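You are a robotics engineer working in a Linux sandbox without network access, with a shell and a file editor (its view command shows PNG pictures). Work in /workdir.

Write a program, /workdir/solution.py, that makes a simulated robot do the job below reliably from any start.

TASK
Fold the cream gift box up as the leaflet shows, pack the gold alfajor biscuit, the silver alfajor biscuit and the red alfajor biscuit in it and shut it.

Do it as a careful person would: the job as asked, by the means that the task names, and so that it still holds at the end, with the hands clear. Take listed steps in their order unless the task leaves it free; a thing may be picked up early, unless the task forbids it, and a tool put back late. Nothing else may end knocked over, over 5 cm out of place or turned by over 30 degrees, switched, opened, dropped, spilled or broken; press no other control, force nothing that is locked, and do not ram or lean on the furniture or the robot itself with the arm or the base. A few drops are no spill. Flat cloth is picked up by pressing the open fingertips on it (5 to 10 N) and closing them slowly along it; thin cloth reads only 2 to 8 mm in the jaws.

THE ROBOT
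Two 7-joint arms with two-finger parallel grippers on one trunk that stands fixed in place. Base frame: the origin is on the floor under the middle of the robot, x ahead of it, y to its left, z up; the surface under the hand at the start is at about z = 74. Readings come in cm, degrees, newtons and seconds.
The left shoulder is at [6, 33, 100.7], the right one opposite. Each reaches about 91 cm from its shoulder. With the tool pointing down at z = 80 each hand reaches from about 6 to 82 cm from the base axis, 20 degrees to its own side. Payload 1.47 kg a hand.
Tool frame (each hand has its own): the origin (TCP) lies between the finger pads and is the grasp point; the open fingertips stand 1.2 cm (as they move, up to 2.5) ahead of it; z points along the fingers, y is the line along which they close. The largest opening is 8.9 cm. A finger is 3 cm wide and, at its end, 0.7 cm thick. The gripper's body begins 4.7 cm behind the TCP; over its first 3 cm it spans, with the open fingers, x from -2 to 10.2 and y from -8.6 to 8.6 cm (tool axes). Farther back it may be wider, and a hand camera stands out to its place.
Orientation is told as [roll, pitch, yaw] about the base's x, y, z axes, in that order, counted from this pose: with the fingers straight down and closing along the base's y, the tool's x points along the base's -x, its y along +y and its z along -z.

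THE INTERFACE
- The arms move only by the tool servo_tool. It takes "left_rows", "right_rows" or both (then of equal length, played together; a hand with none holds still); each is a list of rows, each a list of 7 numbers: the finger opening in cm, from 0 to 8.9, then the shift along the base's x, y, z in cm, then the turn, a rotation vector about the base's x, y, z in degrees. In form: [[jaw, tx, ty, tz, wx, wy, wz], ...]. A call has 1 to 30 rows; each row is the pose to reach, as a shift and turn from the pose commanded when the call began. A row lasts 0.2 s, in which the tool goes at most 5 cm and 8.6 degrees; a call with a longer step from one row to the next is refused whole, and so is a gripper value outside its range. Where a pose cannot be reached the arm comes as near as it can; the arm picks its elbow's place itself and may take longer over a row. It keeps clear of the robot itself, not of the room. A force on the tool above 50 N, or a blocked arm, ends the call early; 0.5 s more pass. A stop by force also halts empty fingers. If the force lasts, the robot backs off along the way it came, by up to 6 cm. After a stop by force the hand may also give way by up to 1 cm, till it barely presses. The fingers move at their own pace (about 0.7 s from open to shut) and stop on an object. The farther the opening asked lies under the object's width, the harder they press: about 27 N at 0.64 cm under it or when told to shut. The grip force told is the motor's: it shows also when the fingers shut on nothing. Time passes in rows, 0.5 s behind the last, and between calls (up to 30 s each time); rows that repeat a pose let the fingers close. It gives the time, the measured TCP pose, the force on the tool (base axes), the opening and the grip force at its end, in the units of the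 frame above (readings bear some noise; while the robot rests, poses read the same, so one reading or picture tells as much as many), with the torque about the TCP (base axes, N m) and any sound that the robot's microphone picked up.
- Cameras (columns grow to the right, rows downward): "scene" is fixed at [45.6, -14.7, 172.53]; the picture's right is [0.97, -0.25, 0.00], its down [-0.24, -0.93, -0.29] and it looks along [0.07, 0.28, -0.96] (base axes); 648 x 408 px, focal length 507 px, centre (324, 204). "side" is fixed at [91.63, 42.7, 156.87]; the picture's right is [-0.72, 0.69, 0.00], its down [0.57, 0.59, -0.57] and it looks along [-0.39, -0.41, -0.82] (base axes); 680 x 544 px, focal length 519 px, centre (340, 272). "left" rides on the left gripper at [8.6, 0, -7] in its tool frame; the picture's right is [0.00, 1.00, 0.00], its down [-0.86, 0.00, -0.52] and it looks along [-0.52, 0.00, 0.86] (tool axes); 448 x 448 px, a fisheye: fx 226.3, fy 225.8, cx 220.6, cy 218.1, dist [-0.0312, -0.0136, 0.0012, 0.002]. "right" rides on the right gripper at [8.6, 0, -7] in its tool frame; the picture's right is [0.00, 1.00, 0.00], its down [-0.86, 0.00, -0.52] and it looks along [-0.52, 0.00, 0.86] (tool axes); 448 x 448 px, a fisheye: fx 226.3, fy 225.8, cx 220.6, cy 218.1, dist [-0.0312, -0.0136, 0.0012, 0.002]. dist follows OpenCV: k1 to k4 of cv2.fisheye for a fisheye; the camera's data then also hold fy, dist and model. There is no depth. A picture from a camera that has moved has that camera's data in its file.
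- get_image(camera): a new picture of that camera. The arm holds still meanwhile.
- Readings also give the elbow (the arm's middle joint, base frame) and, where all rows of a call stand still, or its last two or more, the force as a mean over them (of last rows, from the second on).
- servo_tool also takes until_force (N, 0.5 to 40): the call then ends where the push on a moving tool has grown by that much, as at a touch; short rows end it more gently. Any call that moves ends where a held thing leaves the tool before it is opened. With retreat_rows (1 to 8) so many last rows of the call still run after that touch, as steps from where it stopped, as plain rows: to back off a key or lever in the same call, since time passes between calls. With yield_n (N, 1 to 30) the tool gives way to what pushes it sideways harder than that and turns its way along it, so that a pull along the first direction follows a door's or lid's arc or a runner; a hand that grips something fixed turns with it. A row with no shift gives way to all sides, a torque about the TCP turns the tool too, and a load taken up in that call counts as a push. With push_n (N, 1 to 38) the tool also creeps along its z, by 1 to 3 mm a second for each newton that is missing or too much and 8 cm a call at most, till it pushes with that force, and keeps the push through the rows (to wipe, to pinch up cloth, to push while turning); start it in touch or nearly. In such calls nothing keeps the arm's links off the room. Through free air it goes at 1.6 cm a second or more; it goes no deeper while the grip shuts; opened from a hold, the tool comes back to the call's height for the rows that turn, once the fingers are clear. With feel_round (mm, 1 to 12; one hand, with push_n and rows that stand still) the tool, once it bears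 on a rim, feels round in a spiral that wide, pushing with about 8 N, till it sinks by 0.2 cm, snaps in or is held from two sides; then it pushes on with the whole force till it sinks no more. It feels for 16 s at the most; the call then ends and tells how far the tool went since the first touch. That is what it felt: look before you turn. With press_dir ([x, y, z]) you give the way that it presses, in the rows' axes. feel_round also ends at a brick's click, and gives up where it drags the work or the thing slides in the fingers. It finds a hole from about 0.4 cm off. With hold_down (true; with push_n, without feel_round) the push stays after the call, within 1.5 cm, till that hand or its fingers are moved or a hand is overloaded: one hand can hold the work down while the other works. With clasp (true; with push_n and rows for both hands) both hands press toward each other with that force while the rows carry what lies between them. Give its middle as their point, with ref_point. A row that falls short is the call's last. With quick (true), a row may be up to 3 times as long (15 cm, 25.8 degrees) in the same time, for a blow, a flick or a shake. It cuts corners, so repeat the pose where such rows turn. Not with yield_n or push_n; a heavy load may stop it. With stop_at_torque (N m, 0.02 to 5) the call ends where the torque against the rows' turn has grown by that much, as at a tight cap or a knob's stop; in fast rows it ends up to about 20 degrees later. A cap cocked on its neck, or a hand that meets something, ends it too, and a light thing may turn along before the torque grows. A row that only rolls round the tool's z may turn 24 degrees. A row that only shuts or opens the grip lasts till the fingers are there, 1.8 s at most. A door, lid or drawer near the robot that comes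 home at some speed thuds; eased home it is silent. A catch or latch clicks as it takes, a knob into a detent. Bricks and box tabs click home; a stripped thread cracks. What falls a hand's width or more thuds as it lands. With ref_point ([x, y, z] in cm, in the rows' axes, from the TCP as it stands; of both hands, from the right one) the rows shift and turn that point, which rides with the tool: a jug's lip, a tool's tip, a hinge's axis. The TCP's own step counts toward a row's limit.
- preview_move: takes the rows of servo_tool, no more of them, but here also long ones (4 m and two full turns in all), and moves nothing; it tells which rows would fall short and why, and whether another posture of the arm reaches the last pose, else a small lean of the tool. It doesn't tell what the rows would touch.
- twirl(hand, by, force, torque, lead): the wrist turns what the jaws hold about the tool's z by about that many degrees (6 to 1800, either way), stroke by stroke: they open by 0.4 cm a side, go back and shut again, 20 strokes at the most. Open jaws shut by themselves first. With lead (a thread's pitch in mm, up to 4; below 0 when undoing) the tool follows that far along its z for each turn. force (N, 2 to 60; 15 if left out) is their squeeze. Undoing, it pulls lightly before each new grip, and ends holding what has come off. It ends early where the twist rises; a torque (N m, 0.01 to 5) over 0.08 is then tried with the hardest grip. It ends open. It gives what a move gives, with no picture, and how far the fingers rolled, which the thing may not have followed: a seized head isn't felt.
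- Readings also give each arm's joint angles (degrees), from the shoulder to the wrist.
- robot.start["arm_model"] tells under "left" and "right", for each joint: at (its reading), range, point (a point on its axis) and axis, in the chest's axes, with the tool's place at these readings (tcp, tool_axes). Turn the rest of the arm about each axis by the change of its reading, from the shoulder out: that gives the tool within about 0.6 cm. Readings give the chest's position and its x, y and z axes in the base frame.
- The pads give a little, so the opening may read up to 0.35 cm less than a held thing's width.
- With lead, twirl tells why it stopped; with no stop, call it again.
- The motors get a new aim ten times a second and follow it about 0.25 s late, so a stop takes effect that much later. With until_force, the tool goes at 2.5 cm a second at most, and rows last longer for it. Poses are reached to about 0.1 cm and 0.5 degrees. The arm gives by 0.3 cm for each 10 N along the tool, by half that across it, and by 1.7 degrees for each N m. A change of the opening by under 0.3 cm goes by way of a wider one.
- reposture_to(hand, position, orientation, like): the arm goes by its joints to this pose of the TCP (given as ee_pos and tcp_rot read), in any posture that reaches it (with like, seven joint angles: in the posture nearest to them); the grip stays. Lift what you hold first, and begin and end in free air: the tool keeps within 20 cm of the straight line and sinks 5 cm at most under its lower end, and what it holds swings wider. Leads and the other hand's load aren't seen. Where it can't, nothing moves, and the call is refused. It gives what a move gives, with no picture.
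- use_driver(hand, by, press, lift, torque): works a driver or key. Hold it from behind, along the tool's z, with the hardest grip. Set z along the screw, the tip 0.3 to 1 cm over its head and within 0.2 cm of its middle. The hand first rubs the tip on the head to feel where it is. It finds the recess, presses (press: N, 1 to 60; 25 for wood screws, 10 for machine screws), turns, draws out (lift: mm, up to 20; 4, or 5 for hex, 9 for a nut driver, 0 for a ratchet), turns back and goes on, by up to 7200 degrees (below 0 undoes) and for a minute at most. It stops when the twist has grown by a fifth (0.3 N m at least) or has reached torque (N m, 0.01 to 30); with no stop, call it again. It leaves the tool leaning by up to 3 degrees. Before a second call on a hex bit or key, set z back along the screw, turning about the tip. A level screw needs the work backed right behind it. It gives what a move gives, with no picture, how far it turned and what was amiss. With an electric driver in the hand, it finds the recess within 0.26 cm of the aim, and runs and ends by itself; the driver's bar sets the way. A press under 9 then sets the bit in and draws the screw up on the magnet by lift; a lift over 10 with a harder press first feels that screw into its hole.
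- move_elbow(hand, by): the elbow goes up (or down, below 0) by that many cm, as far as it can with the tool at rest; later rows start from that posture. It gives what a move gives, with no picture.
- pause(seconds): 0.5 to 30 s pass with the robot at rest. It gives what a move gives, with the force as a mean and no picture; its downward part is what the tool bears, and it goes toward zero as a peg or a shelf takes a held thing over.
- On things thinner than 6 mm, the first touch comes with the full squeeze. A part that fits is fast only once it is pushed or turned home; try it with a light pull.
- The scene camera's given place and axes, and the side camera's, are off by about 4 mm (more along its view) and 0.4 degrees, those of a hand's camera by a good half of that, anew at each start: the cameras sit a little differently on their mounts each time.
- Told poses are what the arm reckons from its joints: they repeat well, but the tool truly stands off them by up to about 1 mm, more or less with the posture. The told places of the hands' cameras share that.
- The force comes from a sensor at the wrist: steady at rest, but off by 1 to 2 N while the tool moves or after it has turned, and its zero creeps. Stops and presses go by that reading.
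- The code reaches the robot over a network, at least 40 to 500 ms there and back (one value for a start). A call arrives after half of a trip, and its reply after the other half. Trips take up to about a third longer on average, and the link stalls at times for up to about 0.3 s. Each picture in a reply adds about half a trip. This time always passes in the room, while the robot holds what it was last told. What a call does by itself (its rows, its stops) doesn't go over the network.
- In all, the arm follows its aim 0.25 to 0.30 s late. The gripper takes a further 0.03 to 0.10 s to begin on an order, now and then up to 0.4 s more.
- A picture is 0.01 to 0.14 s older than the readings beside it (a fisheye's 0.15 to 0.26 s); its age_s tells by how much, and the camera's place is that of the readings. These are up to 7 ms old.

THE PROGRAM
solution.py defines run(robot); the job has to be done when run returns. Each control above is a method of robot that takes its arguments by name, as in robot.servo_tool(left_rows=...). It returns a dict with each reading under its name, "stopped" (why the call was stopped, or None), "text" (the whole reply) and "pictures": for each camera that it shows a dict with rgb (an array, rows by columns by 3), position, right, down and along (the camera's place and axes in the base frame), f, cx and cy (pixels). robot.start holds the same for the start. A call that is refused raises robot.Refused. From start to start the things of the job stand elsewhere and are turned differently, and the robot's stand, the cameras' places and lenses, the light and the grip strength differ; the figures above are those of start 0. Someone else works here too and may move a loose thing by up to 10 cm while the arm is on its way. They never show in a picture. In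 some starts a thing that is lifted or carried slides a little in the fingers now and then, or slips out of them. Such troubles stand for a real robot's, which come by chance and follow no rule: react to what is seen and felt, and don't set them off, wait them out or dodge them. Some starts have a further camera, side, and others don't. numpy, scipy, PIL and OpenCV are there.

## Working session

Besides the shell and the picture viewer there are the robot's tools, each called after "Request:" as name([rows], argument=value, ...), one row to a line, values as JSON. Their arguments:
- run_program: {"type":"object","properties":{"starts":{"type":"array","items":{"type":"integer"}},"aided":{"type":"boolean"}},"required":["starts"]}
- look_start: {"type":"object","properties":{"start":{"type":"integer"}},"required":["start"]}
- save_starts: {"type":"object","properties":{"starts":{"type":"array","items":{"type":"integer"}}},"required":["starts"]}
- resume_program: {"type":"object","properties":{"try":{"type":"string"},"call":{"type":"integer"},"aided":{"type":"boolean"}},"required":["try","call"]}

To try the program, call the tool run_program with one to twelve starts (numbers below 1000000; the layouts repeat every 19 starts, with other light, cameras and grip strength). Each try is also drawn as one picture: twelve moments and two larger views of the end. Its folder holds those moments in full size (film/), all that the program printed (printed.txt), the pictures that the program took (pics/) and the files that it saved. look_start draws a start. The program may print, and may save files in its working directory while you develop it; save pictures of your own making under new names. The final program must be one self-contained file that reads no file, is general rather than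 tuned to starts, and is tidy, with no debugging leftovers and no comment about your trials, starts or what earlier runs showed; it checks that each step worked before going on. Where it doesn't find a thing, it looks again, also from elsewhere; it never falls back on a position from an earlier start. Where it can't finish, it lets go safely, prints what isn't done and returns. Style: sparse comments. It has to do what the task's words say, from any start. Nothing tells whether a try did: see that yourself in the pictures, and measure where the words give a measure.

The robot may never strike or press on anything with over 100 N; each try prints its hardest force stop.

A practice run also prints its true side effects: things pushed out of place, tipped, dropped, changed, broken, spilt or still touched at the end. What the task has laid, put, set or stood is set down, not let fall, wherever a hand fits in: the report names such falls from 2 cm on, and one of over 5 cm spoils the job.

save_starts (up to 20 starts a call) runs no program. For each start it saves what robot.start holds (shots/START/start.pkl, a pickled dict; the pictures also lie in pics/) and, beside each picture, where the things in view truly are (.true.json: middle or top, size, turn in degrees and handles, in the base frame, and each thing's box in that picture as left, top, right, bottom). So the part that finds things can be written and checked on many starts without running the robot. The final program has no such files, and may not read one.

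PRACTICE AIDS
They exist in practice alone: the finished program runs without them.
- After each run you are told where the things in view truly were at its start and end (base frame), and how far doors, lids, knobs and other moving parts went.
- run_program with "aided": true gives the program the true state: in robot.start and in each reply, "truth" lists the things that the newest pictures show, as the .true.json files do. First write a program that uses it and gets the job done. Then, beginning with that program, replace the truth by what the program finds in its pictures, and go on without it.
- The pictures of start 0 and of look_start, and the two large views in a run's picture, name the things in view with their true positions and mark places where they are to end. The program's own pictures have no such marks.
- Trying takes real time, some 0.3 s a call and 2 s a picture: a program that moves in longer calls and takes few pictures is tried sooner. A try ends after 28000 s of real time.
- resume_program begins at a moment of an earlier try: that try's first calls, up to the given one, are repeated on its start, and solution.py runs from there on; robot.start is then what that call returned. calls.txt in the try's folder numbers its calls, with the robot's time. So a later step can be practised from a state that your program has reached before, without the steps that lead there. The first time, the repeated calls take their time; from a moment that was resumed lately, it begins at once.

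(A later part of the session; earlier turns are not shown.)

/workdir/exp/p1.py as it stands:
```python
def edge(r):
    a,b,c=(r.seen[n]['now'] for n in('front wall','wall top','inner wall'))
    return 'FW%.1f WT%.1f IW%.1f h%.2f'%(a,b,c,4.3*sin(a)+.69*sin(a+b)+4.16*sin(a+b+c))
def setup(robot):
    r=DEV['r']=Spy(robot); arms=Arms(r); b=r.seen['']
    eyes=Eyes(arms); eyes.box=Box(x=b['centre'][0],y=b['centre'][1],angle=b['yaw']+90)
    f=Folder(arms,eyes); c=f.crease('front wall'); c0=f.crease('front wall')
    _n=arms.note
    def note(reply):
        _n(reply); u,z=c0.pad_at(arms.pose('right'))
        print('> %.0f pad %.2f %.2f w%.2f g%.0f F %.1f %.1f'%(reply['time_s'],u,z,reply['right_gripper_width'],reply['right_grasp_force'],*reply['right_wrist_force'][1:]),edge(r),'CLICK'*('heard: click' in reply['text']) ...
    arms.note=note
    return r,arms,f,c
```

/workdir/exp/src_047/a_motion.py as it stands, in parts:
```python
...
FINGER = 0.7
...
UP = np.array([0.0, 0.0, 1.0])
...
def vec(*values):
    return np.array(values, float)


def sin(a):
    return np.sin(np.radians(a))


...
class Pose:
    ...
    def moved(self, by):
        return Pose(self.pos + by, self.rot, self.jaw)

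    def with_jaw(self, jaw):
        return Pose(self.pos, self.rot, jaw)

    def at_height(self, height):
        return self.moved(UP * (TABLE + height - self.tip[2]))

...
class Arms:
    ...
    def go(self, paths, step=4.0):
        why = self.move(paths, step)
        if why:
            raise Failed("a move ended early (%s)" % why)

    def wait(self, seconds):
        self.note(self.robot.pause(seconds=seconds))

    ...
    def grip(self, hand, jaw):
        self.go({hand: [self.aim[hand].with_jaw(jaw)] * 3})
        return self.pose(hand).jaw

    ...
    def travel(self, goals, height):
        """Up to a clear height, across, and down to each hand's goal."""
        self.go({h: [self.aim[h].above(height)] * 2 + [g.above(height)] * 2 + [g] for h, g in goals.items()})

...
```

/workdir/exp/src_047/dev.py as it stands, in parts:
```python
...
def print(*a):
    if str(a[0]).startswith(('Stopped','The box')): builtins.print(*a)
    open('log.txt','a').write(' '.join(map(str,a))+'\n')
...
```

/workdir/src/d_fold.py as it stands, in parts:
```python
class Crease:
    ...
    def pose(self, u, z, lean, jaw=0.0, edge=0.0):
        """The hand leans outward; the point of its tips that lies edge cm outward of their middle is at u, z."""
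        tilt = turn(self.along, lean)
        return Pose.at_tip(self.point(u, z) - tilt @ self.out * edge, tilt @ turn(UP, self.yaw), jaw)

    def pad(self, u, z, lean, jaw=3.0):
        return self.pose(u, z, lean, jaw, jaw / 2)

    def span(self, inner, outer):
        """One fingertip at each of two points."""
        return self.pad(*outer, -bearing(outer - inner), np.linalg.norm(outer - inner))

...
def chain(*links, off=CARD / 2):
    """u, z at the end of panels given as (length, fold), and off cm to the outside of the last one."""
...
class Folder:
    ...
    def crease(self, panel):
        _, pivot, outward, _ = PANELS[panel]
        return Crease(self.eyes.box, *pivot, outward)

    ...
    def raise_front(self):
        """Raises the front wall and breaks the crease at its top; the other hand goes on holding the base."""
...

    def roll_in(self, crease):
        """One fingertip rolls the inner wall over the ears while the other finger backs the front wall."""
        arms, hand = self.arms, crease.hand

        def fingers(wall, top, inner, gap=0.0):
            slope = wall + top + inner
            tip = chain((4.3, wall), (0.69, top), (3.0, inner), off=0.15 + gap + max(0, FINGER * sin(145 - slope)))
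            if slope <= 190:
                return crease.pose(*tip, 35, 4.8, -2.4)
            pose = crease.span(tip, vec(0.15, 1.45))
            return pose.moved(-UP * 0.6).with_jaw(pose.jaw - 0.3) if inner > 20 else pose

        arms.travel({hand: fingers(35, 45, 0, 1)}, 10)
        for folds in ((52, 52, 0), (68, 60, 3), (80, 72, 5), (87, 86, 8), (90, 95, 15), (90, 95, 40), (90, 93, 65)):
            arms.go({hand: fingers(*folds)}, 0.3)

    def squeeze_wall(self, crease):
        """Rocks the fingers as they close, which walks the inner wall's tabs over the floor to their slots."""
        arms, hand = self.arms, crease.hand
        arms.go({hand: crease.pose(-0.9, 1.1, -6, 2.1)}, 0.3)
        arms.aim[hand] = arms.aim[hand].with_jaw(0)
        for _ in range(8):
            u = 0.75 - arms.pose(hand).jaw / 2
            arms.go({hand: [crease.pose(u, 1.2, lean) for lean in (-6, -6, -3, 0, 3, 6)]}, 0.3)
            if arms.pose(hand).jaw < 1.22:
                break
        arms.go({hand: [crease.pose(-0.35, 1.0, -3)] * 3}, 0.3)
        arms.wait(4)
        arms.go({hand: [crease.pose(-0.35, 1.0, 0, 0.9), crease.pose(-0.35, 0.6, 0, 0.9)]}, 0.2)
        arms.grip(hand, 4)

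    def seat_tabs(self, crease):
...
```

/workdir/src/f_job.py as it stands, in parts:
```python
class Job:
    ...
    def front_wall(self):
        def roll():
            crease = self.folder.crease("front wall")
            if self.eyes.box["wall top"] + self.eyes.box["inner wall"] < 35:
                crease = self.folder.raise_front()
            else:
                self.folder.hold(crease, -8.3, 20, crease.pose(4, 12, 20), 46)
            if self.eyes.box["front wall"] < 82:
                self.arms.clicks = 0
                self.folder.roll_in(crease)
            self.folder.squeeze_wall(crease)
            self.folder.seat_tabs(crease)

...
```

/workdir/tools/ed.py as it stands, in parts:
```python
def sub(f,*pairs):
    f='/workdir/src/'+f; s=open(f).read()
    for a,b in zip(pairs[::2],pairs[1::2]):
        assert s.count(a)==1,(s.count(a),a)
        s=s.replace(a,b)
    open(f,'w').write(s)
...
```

```bash
cd /workdir; for s in 4 7; do echo "--- $s"; grep -E 'roll_in|seat_tabs|heard|left the tool' runs/046_start$s/log.txt | sed -E 's/Fl\([^)]*\) //; s/ (LFE|RFE|LS|RS)=[0-9]+//g' | cut -c1-120 | grep -A22 -m1 'roll_in' | tail -n +4; done
```

```text
--- 4
382 679s roll_in R(60.6 -8.6 4.80 w4.8) Fr(-1 -2 4) FW=84 IW=5 WT=62
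383 681s roll_in R(60.6 -7.6 3.68 w4.9) Fr(-3 -2 7) box[60.7, -3.5, 74.1] 90/0 FW=92 IW=10 WT=70
384 683s roll_in R(60.6 -7.4 3.40 w4.4) Fr(-7 -5 15) FW=91 IW=24 WT=69
385 684s roll_in R(60.8 -7.9 1.94 w2.8) Fr(-1 -5 11) IW=37 WT=99
386 685s roll_in R(60.8 -8.2 1.53 w2.2) Fr(-0 -2 8) IW=56
387 687s roll_in R(60.8 -8.3 1.39 w2.5) Fr(-1 -3 5) WT=98
388 689s roll_in R(60.8 -8.5 1.57 w1.8) Fr(1 0 6) FW=88 IW=77 WT=86
389 691s roll_in R(60.8 -8.5 1.58 w1.7) Fr(2 4 6) IW=80 WT=84
390 692s roll_in R(60.8 -8.6 1.59 w1.7) Fr(1 4 6) IW=81 WT=83
391 695s roll_in R(60.8 -8.7 1.67 w1.4) Fr(-0 2 9) box[60.7, -3.6, 74.1] 90/0 FW=89 IW=98 WT=73
392 696s roll_in R(60.8 -8.7 1.67 w1.3) Fr(0 4 8) IW=99
393 698s roll_in R(60.8 -8.7 1.67 w1.3) Fr(0 4 8) IW=100 WT=72
394 700s roll_in R(60.8 -8.7 1.59 w1.3) Fr(-2 -4 11) FW=91 IW=103 WT=69
395 704s roll_in Fr(-3 -6 12) IW=110 WT=68
396 706s roll_in R(60.7 -8.9 0.89 w1.0) Fr(-1 -2 5) FW=90 IW=108 WT=70
397 708s roll_in R(60.7 -8.8 0.95 w4.1) Fr(-2 2 1) FW=87 IW=88 WT=66
398 710s seat_tabs R(60.5 -8.6 5.63 w0.0) Fr(-1 -1 0) FW=52 IW=62 WT=53
401 717s seat_tabs Fr(-6 -1 24) FW=55
402 719s seat_tabs R(55.0 -8.6 5.63 w0.0) Fr(-1 -0 0) FW=51 IW=62
404 724s seat_tabs Fr(-4 -1 22) FW=54
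--- 7
313 572s roll_in R(54.1 -8.5 4.72 w4.8) Fr(0 -1 3) FW=84 IW=5 WT=65
314 574s roll_in R(54.1 -7.5 3.57 w4.9) Fr(-0 -2 7) FW=91 IW=10 WT=72
315 576s roll_in R(54.1 -7.4 3.01 w4.3) Fr(-2 -3 10) IW=13 WT=84
316 577s roll_in R(54.1 -7.3 3.27 w3.9) Fr(-12 -9 36) IW=18 WT=83
317 579s roll_in R(54.2 -7.8 2.83 w2.9) Fr(-11 -6 35) IW=84 WT=46
318 580s roll_in R(54.2 -8.0 2.34 w2.7) Fr(-8 -8 26) box[54.1, -3.5, 74.1] 90/0 IW=101 WT=44
319 583s roll_in R(54.3 -8.7 1.30 w1.1) Fr(2 -1 4) FW=90 IW=110 WT=67
320 584s roll_in R(54.3 -8.8 1.25 w1.0) Fr(-1 -4 7) FW=91 IW=107 WT=74
321 589s roll_in Fr(-1 -4 6) IW=106
322 590s roll_in R(54.1 -8.7 0.82 w1.0) Fr(0 -1 4) FW=90 WT=75
323 592s roll_in R(54.1 -8.7 0.70 w4.0) IW=104
324 594s seat_tabs R(54.1 -8.4 5.64 w0.0)
   ! ['heard: click, click']
326 600s seat_tabs Fr(-4 -2 25) IW=96 WT=83
   ! ['stopped in row 8 (left hand): the held thing left the tool; the commanded pose is now the measured one']
```

```bash
cd /workdir && python3 - <<'E'
exec(open('tools/ed.py').read())
sub('d_fold.py','def roll_in(self, crease):','def roll_in(self, crease, again):',
'''            return pose.moved(-UP * 0.6).with_jaw(pose.jaw - 0.3) if inner > 20 else pose

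        arms.travel({hand: fingers(35, 45, 0, 1)}, 10)
        for folds in ((52, 52, 0), (68, 60, 3), (80, 72, 5), (87, 86, 8), (90, 95, 15), (90, 95, 40), (90, 93, 65)):
''','''            return pose.moved(-UP * 0.6).with_jaw(pose.jaw - 0.3) if slope > 220 else pose

        if again:  # once both creases are broken they share the bend
            stages = (45, 53, 30), (70, 53, 45), (88, 58, 60), (90, 70, 66), (90, 80, 78)
        else:
            stages = (35, 45, 0), (52, 52, 0), (68, 60, 3), (80, 72, 5), (87, 86, 8), (90, 95, 15), (90, 95, 40), (90, 93, 65)
        arms.travel({hand: fingers(*stages[0], 1)}, 10)
        for folds in stages[1:]:
''')
sub('f_job.py','''            crease = self.folder.crease("front wall")
            if self.eyes.box["wall top"] + self.eyes.box["inner wall"] < 35:
''','''            crease, bend = self.folder.crease("front wall"), self.eyes.box["wall top"] + self.eyes.box["inner wall"]
            if bend < 35:
''','''                self.folder.roll_in(crease)
''','''                self.folder.roll_in(crease, again=bend > 90)
            else:
                self.arms.travel({crease.hand: crease.pose(-0.7, 1.2, 0, 4)}, 8)
''')
E
cat > exp/p2.py <<'E'
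def run(robot):
    r,arms,f,c=setup(robot); H='right'
    f.hold=lambda *a: None
    f.eyes.box['y']+=0.1
    def off():
        arms.grip(H,5); arms.go({H:arms.aim[H].at_height(11)},1); arms.wait(8)
    try:
        c=f.raise_front(); f.roll_in(c,False); off(); print('>> roll again (short)'); c=f.crease('front wall')
        f.roll_in(c,False)
        arms.go({H:c.pose(-0.9,1.1,-6,2.1)},.3); arms.aim[H]=arms.aim[H].with_jaw(0)
        for _ in range(2):
            u=.75-arms.pose(H).jaw/2; arms.go({H:[c.pose(u,1.2,l) for l in (-6,-6,-3,0,3,6)]},.3)
            if arms.pose(H).jaw<1.7: break
        off(); print('>> roll again (long)')
        if r.seen['front wall']['now']<80: f.roll_in(c,True)
        else: arms.travel({H: c.pose(-0.7, 1.2, 0, 4)}, 8)
        print('> squeeze'); f.squeeze_wall(c); print('> seat'); f.seat_tabs(c)
    except Failed: pass
E
./build.sh "exp/p1.py exp/p2.py"
```

```text
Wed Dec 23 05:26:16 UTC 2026
```

Request:
resume_program(try="047_start36", call=328, aided=true)

```text
start 36: the program ran to its end; ended at 800 s after 80 calls; force stops 0; side effects: gift inner is still touched; gift is still touched; picture: runs/057_start36/film.png
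truly, at the start (base frame, cm): cream gift box middle [63.3, -3.3, 74.1], turned 117.0 degrees; alfajor biscuit middle [54.1, 19.4, 74.9], turned -62.0 degrees; cream gift box inside top [63.2, -3.4, 74.3], turned 117.0 degrees; alfajor biscuit middle [77.5, -24.6, 74.9], turned 77.0 degrees; alfajor biscuit middle [71.7, 21.0, 74.9], turned 85.0 degrees; cream gift box right front ear middle [64.8, 11.3, 74.1], turned to -0.0 degrees (shut 90.0, open 0.0); cream gift box right side middle [57.7, 7.6, 74.1], turned to 0.0 degrees (shut 90.0, open 0.0); cream gift box right back ear middle [50.8, 4.0, 74.1], turned to 0.0 degrees (shut 90.0, open 0.0); cream gift box lid flap middle [43.8, -13.4, 74.1], turned to 0.0 degrees (shut 90.0, open 0.0); cream gift box right lid wing middle [44.5, -0.4, 74.1], turned to 0.0 degrees (shut 90.0, open 0.0); cream gift box front wall middle [70.3, 0.3, 74.1], turned to -0.0 degrees (shut 90.0, open 0.0); cream gift box wall top middle [72.5, 1.4, 74.1], turned to -0.0 degrees (shut 90.0, open 0.0); cream gift box inner wall middle [74.7, 2.5, 74.1], turned to -0.0 degrees (shut 90.0, open 0.0); cream gift box lid middle [49.9, -10.3, 74.1], turned to -0.0 degrees (shut 90.0, open 0.0); cream gift box back wall middle [56.4, -6.9, 74.1], turned to -0.0 degrees (shut 90.0, open 0.0); cream gift box left lid wing middle [54.8, -20.4, 74.1], turned to 0.0 degrees (shut 90.0, open 0.0)
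truly, at the end (base frame, cm): cream gift box middle [55.5, -3.7, 74.1], turned -1.0 degrees; alfajor biscuit middle [52.2, 32.0, 74.9], turned -62.0 degrees; cream gift box inside top [55.5, -3.6, 74.3], turned -1.0 degrees; alfajor biscuit middle [77.5, -24.6, 74.9], turned 77.0 degrees; alfajor biscuit middle [68.2, 32.5, 74.9], turned 59.0 degrees; cream gift box back wall middle [55.7, 4.1, 74.1], turned to 0.0 degrees (shut 90.0, open 0.0); cream gift box right front ear middle [62.9, -8.7, 76.3], turned to 99.7 degrees (shut 90.0, open 0.0); cream gift box inner wall middle [55.5, -9.6, 78.4], turned to 66.1 degrees (shut 90.0, open 0.0); cream gift box wall top middle [55.4, -11.8, 77.9], turned to 57.2 degrees (shut 90.0, open 0.0); cream gift box right back ear middle [63.3, 1.8, 76.3], turned to 82.7 degrees (shut 90.0, open 0.0); cream gift box left back ear middle [47.9, 2.0, 76.3], turned to 82.9 degrees (shut 90.0, open 0.0); cream gift box front wall middle [55.4, -10.7, 75.9], turned to 53.5 degrees (shut 90.0, open 0.0); cream gift box right side middle [65.7, -3.9, 76.3], turned to 90.3 degrees (shut 90.0, open 0.0); cream gift box lid middle [55.8, 11.4, 74.2], turned to 0.1 degrees (shut 90.0, open 0.0); cream gift box left side middle [45.4, -3.6, 76.3], turned to 90.4 degrees (shut 90.0, open 0.0); cream gift box left front ear middle [48.0, -8.5, 76.3], turned to 98.7 degrees (shut 90.0, open 0.0)
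truly, parts that move: cream gift box right front ear turns from 90 (shut) to 0 (open) degrees: -0 at the start, -0 to 110.6 on the way, 99.7 at the end; cream gift box right side turns from 90 (shut) to 0 (open) degrees: 0 at the start, 0 to 92.1 on the way, 90.3 at the end; cream gift box right back ear turns from 90 (shut) to 0 (open) degrees: 0 at the start, 0 to 83 on the way, 82.7 at the end; cream gift box lid flap turns from 90 (shut) to 0 (open) degrees: 0 at the start, 0 to 0 on the way, 0 at the end; cream gift box right lid wing turns from 90 (shut) to 0 (open) degrees: 0 at the start, 0 to 0.1 on the way, 0.1 at the end; cream gift box front wall turns from 90 (shut) to 0 (open) degrees: -0 at the start, -0 to 91.1 on the way, 53.5 at the end; cream gift box wall top turns from 90 (shut) to 0 (open) degrees: -0 at the start, -0.6 to 98.6 on the way, 57.2 at the end; cream gift box inner wall turns from 90 (shut) to 0 (open) degrees: -0 at the start, -1 to 99.5 on the way, 66.1 at the end
```

```bash
cd /workdir; grep '^>' $(ls -d runs/* | tail -1)/log.txt | grep -B2 -A100 -m1 '>>' | cut -c6-
```

```text
 pad 1.50 10.69 w4.95 g0 F 0.6 0.0 FW51.2 WT55.5 IW27.6 h6.99 
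 pad 1.50 10.70 w4.95 g0 F 0.6 -0.1 FW51.2 WT55.5 IW27.6 h6.99 
ll again (short)
 pad 9.79 3.12 w4.80 g0 F 0.9 0.0 FW51.2 WT55.5 IW27.6 h6.99 
 pad 6.20 4.49 w4.80 g0 F 0.7 0.0 FW51.2 WT55.5 IW27.6 h6.99 
 pad 3.38 4.34 w4.80 g0 F 0.6 -0.1 FW51.3 WT55.6 IW27.6 h6.98 
 pad 1.54 3.25 w4.95 g4 F -1.9 1.3 FW64.4 WT55.2 IW27.9 h6.71 
 pad 0.87 1.82 w5.04 g7 F -5.4 2.8 FW63.3 WT66.8 IW33.9 h5.52 
 pad 0.76 1.54 w4.59 g11 F -7.3 3.9 FW61.7 WT71.3 IW42.6 h4.61 
 pad 0.46 1.35 w4.23 g19 F -2.4 10.6 FW70.9 WT57.6 IW64.9 h3.64 
 pad 0.60 1.32 w4.05 g18 F 4.2 8.5 FW76.5 WT35.2 IW90.8 h3.23 
 pad 1.09 1.35 w4.05 g19 F 0.5 0.0 FW79.4 WT31.0 IW99.5 h2.80 
 pad 0.63 1.34 w4.20 g22 F 0.6 6.3 FW77.5 WT30.8 IW89.5 h3.58 
 pad 0.51 1.24 w4.17 g22 F -0.3 4.0 FW78.8 WT30.6 IW89.8 h3.50 
 pad 1.12 0.98 w4.95 g0 F -0.3 -0.5 FW69.2 WT44.0 IW52.4 h5.69 
 pad 1.14 10.73 w4.95 g0 F 0.6 -0.2 FW51.3 WT45.6 IW52.2 h6.18 
 pad 1.13 10.68 w4.95 g0 F 0.7 0.0 FW51.3 WT45.6 IW52.2 h6.18 
ll again (long)
 pad 6.00 4.24 w4.77 g0 F 0.8 -0.2 FW51.3 WT45.6 IW52.2 h6.18 
 pad 2.13 2.74 w4.77 g0 F 0.5 -0.2 FW51.7 WT55.6 IW52.4 h5.48 
 pad 0.73 1.35 w4.23 g6 F -7.3 2.4 FW58.0 WT54.7 IW67.9 h4.24 
 pad 0.59 1.40 w3.99 g20 F -3.5 12.9 FW66.4 WT33.7 IW89.8 h3.90 
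 pad 0.90 1.34 w4.11 g22 F -0.2 9.6 FW69.1 WT28.6 IW95.1 h3.78 
eeze
 pad 1.35 1.41 w4.17 g22 F -2.4 0.9 FW75.5 WT28.2 IW96.6 h3.39 
 pad 0.84 1.41 w4.29 g22 F -2.1 7.2 FW74.1 WT27.9 IW86.1 h4.22 
 pad 0.78 1.40 w4.29 g21 F -2.6 6.9 FW74.9 WT27.8 IW85.7 h4.22 
 pad 0.75 1.39 w4.29 g22 F -2.3 8.1 FW75.3 WT27.6 IW85.8 h4.20 
 pad 0.73 1.38 w4.29 g22 F -0.4 7.4 FW75.5 WT27.5 IW85.8 h4.20 
 pad 0.69 1.42 w4.29 g22 F -0.5 6.7 FW76.0 WT27.4 IW86.0 h4.16 
 pad 0.72 1.41 w4.29 g22 F -0.8 6.4 FW75.7 WT27.4 IW86.5 h4.15 
 pad 0.69 1.40 w4.29 g22 F -1.5 7.1 FW75.9 WT27.2 IW86.6 h4.14 
 pad 0.67 1.40 w4.29 g22 F -1.5 6.0 FW76.4 WT27.1 IW86.7 h4.11 
 pad 1.11 1.39 w4.20 g22 F 6.6 2.3 FW78.3 WT27.1 IW93.5 h3.53 
 pad 1.18 1.38 w4.20 g22 F 4.9 3.4 FW77.8 WT28.0 IW93.4 h3.50 
 pad 1.20 1.35 w4.23 g21 F 3.2 10.1 FW76.0 WT28.3 IW92.2 h3.66 
 pad 1.23 1.34 w4.41 g11 F -0.4 -0.1 FW75.3 WT42.6 IW77.6 h3.66 
t
 pad -0.62 6.95 w0.00 g18 F 0.4 -0.1 FW51.2 WT42.8 IW53.9 h6.25 
 pad -0.60 5.61 w0.00 g18 F 0.4 0.6 FW50.7 WT55.0 IW55.0 h5.37 
 pad -0.85 4.55 w0.00 g16 F -1.1 23.3 FW52.3 WT56.5 IW67.0 h4.36 
 pad -0.97 4.52 w0.00 g16 F 0.9 22.0 FW53.8 WT56.3 IW67.0 h4.33 
 pad -0.62 5.60 w0.00 g17 F 0.3 0.3 FW51.4 WT55.0 IW54.3 h5.40 
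 pad -0.75 4.53 w0.00 g16 F -3.4 27.9 FW50.9 WT57.3 IW66.4 h4.38 
 pad -0.92 4.50 w0.00 g16 F -0.5 26.4 FW53.2 WT57.0 IW66.4 h4.34 
 pad -0.64 5.64 w0.00 g18 F 0.2 0.4 FW51.2 WT55.2 IW54.5 h5.37 
 pad -0.73 4.56 w0.00 g16 F -0.3 20.5 FW51.3 WT58.7 IW64.7 h4.39 
 pad -0.77 4.55 w0.00 g16 F -1.2 24.2 FW52.0 WT57.4 IW66.1 h4.37 
 pad -0.87 4.54 w0.00 g16 F 0.3 23.7 FW53.5 WT57.3 IW66.1 h4.33 
```

```bash
cd /workdir; python3 - <<'E'
s=open('src/d_fold.py').read()
a=s.index('    def roll_in('); b=s.index('    def squeeze_wall')
s=s[:a]+'''    def roll_in(self, crease, sprung):
        """One fingertip rolls the inner wall over the ears while the other finger backs the front wall."""
        def tip(wall, top, inner, gap=0.0):
            gap += max(0, FINGER * sin(145 - wall - top - inner))
            return chain((4.3, wall), (0.69, top), (3.0, inner), off=0.15 + gap)

        def backed(*folds):
            return crease.span(tip(90, *folds), vec(0.15, 1.45))

        def firmly(pose):
            return pose.moved(-UP * 0.6).with_jaw(pose.jaw - 0.3)

        if sprung:  # a roll that has sprung open is stood up first
            path = [crease.pad(u, 2.5, 42, 7.2) for u in (4.5, 0.3)]
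            path += [backed(50, 10, 0.7), backed(60, 30), backed(72, 48), backed(80, 62), firmly(backed(82, 76))]
        else:
            path = [crease.pose(*tip(*folds), 35, 4.8, -2.4)
                    for folds in ((35, 45, 0, 1), (52, 52, 0), (68, 60, 3), (80, 72, 5), (87, 86, 8))]
            path += [backed(95, 15), firmly(backed(95, 40)), firmly(backed(93, 65))]
        self.arms.travel({crease.hand: path[0]}, 10)
        for pose in path[1:]:
            self.arms.go({crease.hand: pose}, 0.3)

'''+s[b:]
open('src/d_fold.py','w').write(s)
exec(open('tools/ed.py').read())
sub('f_job.py','again=bend > 90','sprung=bend > 63')
s=open('exp/p2.py').read().replace("        f.roll_in(c,False)\n","        f.roll_in(c,True)\n").replace("for _ in range(2):","for _ in range(0):").replace("        off(); print('>> roll again (long)')","        arms.go({H:[c.pose(-.5,1.2,0,1.55)]*4},.3); off(); print('>> roll again (long)')")
open('exp/p2.py','w').write(s)
E
./build.sh "exp/p1.py exp/p2.py"
```

```text
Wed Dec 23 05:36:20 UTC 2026
```

Request:
resume_program(try="047_start36", call=328, aided=true)

```text
start 36: the program ran to its end; ended at 767 s after 69 calls; force stops 0; side effects: gift roll is still touched; gift is still touched; picture: runs/058_start36/film.png
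truly, at the start (base frame, cm): cream gift box middle [63.3, -3.3, 74.1], turned 117.0 degrees; alfajor biscuit middle [54.1, 19.4, 74.9], turned -62.0 degrees; cream gift box inside top [63.2, -3.4, 74.3], turned 117.0 degrees; alfajor biscuit middle [77.5, -24.6, 74.9], turned 77.0 degrees; alfajor biscuit middle [71.7, 21.0, 74.9], turned 85.0 degrees; cream gift box right front ear middle [64.8, 11.3, 74.1], turned to -0.0 degrees (shut 90.0, open 0.0); cream gift box right side middle [57.7, 7.6, 74.1], turned to 0.0 degrees (shut 90.0, open 0.0); cream gift box right back ear middle [50.8, 4.0, 74.1], turned to 0.0 degrees (shut 90.0, open 0.0); cream gift box lid flap middle [43.8, -13.4, 74.1], turned to 0.0 degrees (shut 90.0, open 0.0); cream gift box right lid wing middle [44.5, -0.4, 74.1], turned to 0.0 degrees (shut 90.0, open 0.0); cream gift box front wall middle [70.3, 0.3, 74.1], turned to -0.0 degrees (shut 90.0, open 0.0); cream gift box wall top middle [72.5, 1.4, 74.1], turned to -0.0 degrees (shut 90.0, open 0.0); cream gift box inner wall middle [74.7, 2.5, 74.1], turned to -0.0 degrees (shut 90.0, open 0.0); cream gift box lid middle [49.9, -10.3, 74.1], turned to -0.0 degrees (shut 90.0, open 0.0); cream gift box back wall middle [56.4, -6.9, 74.1], turned to -0.0 degrees (shut 90.0, open 0.0); cream gift box left lid wing middle [54.8, -20.4, 74.1], turned to 0.0 degrees (shut 90.0, open 0.0)
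truly, at the end (base frame, cm): cream gift box middle [55.7, -3.6, 74.1], turned 0.0 degrees; cream gift box inside top [55.7, -3.4, 74.3], turned 0.0 degrees; alfajor biscuit middle [77.5, -24.6, 74.9], turned 77.0 degrees; alfajor biscuit middle [68.2, 32.5, 74.9], turned 59.0 degrees; cream gift box wall top middle [55.7, -8.8, 78.5], turned to 87.3 degrees (shut 90.0, open 0.0); cream gift box back wall middle [55.7, 4.3, 74.1], turned to -0.0 degrees (shut 90.0, open 0.0); cream gift box inner wall middle [55.7, -8.5, 76.4], turned to 91.8 degrees (shut 90.0, open 0.0); cream gift box front wall middle [55.7, -9.2, 76.3], turned to 90.6 degrees (shut 90.0, open 0.0); cream gift box left back ear middle [47.9, 2.1, 76.3], turned to 82.9 degrees (shut 90.0, open 0.0); cream gift box right back ear middle [63.4, 2.1, 76.3], turned to 82.7 degrees (shut 90.0, open 0.0); cream gift box left front ear middle [48.2, -8.8, 76.3], turned to 90.7 degrees (shut 90.0, open 0.0); cream gift box right front ear middle [63.1, -8.9, 76.3], turned to 90.7 degrees (shut 90.0, open 0.0); cream gift box lid middle [55.7, 11.6, 74.2], turned to 0.0 degrees (shut 90.0, open 0.0); cream gift box left side middle [45.5, -3.5, 76.3], turned to 89.0 degrees (shut 90.0, open 0.0); cream gift box right side middle [65.9, -3.6, 76.3], turned to 89.0 degrees (shut 90.0, open 0.0); cream gift box left lid wing middle [44.5, 11.8, 74.2], turned to 0.3 degrees (shut 90.0, open 0.0)
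truly, parts that move: cream gift box right front ear turns from 90 (shut) to 0 (open) degrees: -0 at the start, -0 to 112.6 on the way, 90.7 at the end; cream gift box right side turns from 90 (shut) to 0 (open) degrees: 0 at the start, 0 to 91.9 on the way, 89 at the end; cream gift box right back ear turns from 90 (shut) to 0 (open) degrees: 0 at the start, 0 to 83 on the way, 82.7 at the end; cream gift box lid flap turns from 90 (shut) to 0 (open) degrees: 0 at the start, 0 to 0 on the way, 0 at the end; cream gift box right lid wing turns from 90 (shut) to 0 (open) degrees: 0 at the start, 0 to 0.1 on the way, 0.1 at the end; cream gift box front wall turns from 90 (shut) to 0 (open) degrees: -0 at the start, -0 to 91.2 on the way, 90.6 at the end; cream gift box wall top turns from 90 (shut) to 0 (open) degrees: -0 at the start, -0.7 to 98.1 on the way, 87.3 at the end; cream gift box inner wall turns from 90 (shut) to 0 (open) degrees: -0 at the start, -1.2 to 109.6 on the way, 91.8 at the end
```

```bash
cd /workdir; grep '^>' $(ls -d runs/* | tail -1)/log.txt | grep -B1 -A100 -m1 '>>' | cut -c3- | head -50
```

```text
692 pad 1.46 10.67 w5.01 g0 F 0.6 -0.1 FW50.4 WT54.4 IW28.6 h7.00 
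 roll again (short)
694 pad 4.47 2.40 w7.17 g0 F 0.7 -0.1 FW50.4 WT54.4 IW28.6 h7.00 
698 pad 0.52 2.46 w7.23 g2 F -3.3 1.0 FW77.0 WT54.3 IW28.6 h6.14 
701 pad 0.42 1.19 w6.45 g3 F -4.6 -2.3 FW65.4 WT54.2 IW28.6 h6.70 
703 pad 0.35 1.21 w4.92 g1 F -1.5 -2.4 FW64.0 WT69.4 IW43.0 h4.63 
704 pad 0.47 1.20 w4.47 g16 F -3.3 0.0 FW65.2 WT69.4 IW49.9 h4.07 
706 pad 0.44 1.31 w4.17 g19 F 2.9 0.0 FW70.4 WT49.5 IW74.0 h3.65 
707 pad 0.45 1.29 w3.87 g18 F 4.4 7.8 FW75.8 WT30.3 IW96.8 h3.21 
709 pad 0.92 1.30 w3.84 g21 F 1.7 -0.1 FW82.0 WT26.3 IW107.6 h2.47 
711 pad 0.96 1.25 w3.87 g22 F 6.7 -0.1 FW79.5 WT26.4 IW104.1 h2.81 
713 pad 1.58 1.43 w5.01 g1 F -1.6 0.7 FW70.8 WT42.0 IW58.6 h5.32 
716 pad 1.91 10.89 w4.95 g0 F 0.4 -0.1 FW50.5 WT43.7 IW58.4 h5.92 
725 pad 1.91 10.92 w4.95 g0 F 0.7 -0.3 FW50.5 WT43.7 IW58.4 h5.92 
 roll again (long)
728 pad 4.37 2.43 w7.20 g0 F 1.2 0.0 FW50.5 WT43.7 IW58.4 h5.92 
732 pad 0.54 2.46 w7.32 g2 F -3.6 1.1 FW79.1 WT43.7 IW58.4 h4.72 
734 pad 0.50 1.27 w6.60 g2 F -3.4 -1.0 FW70.8 WT43.7 IW58.4 h5.20 
736 pad 0.34 1.31 w5.19 g3 F -3.5 -1.0 FW75.5 WT48.1 IW58.6 h4.58 
737 pad 0.09 1.40 w3.93 g1 F 0.7 0.2 FW82.1 WT54.2 IW71.6 h2.79 
739 pad 0.09 1.41 w3.93 g2 F 0.3 0.6 FW82.0 WT54.3 IW71.5 h2.79 
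740 pad 0.01 1.49 w2.91 g0 F 1.4 1.2 FW85.3 WT62.7 IW79.9 h1.56 
741 pad 0.03 1.50 w2.91 g1 F 1.6 1.8 FW85.2 WT63.2 IW79.2 h1.57 
743 pad 0.08 0.91 w2.13 g4 F 0.6 0.0 FW87.9 WT75.4 IW85.5 h0.62 
745 pad -0.12 0.90 w1.77 g2 F 0.2 0.4 FW88.5 WT75.6 IW91.3 h0.46 
squeeze
746 pad 0.04 1.22 w2.07 g3 F 0.1 0.9 FW88.7 WT77.7 IW90.1 h0.42 
749 pad 0.24 0.93 w1.05 g22 F 2.2 -4.0 FW89.8 WT69.4 IW109.6 h0.39 
751 pad -0.02 1.15 w0.96 g22 F -0.1 2.6 FW90.6 WT72.6 IW107.6 h0.34 
756 pad 0.01 1.13 w0.96 g22 F -0.1 3.0 FW90.6 WT73.0 IW107.3 h0.34 
757 pad 0.03 0.74 w0.93 g9 F -0.2 1.7 FW89.7 WT76.1 IW104.2 h0.31 
759 pad 1.52 0.71 w3.99 g0 F 0.6 -0.1 FW89.5 WT76.3 IW102.5 h0.31 
seat
761 pad -0.61 5.65 w0.00 g18 F 0.8 0.1 FW89.5 WT76.4 IW102.3 h0.31 
763 pad -0.81 4.57 w0.00 g18 F -1.7 22.4 FW90.6 WT84.1 IW94.8 h0.20 CLICK
767 pad -0.82 4.54 w0.00 g18 F -1.4 21.7 FW90.6 WT87.2 IW91.8 h0.17 
```

```bash
cd /workdir && wc -l src/*.py && cat build.sh tools/dev.sh
```

```text
  260 src/a_motion.py
   82 src/b_box.py
  335 src/c_vision.py
  344 src/d_fold.py
   90 src/dev.py
  123 src/e_pack.py
  165 src/f_job.py
 1399 total
#!/bin/bash
cd /workdir
if [ -n "$1" ]; then cat src/[a-z]_*.py src/dev.py $1 > solution.py; else cat src/[a-z]_*.py > solution.py; fi
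python3 -m py_compile solution.py; date
#!/bin/bash
# tools/dev.sh [last_step] [run_dir step]  -> dev build (log.txt, fit*.pkl, state*.pkl); with run_dir+step prints the call to resume from
cd /workdir; python3 - "$@" <<'P' > exp/cfg.py
import sys,zlib,base64,pickle
a=sys.argv[1:]
if a: print("DEV['last']=%s"%a[0])
if len(a)>2:
    d=open('runs/%s/state%s.pkl'%(a[1],a[2]),'rb').read(); print("DEV['state']=%r"%base64.b64encode(zlib.compress(d))); print('resume call',pickle.loads(d)['n'],file=sys.stderr)
P
./build.sh exp/cfg.py
```

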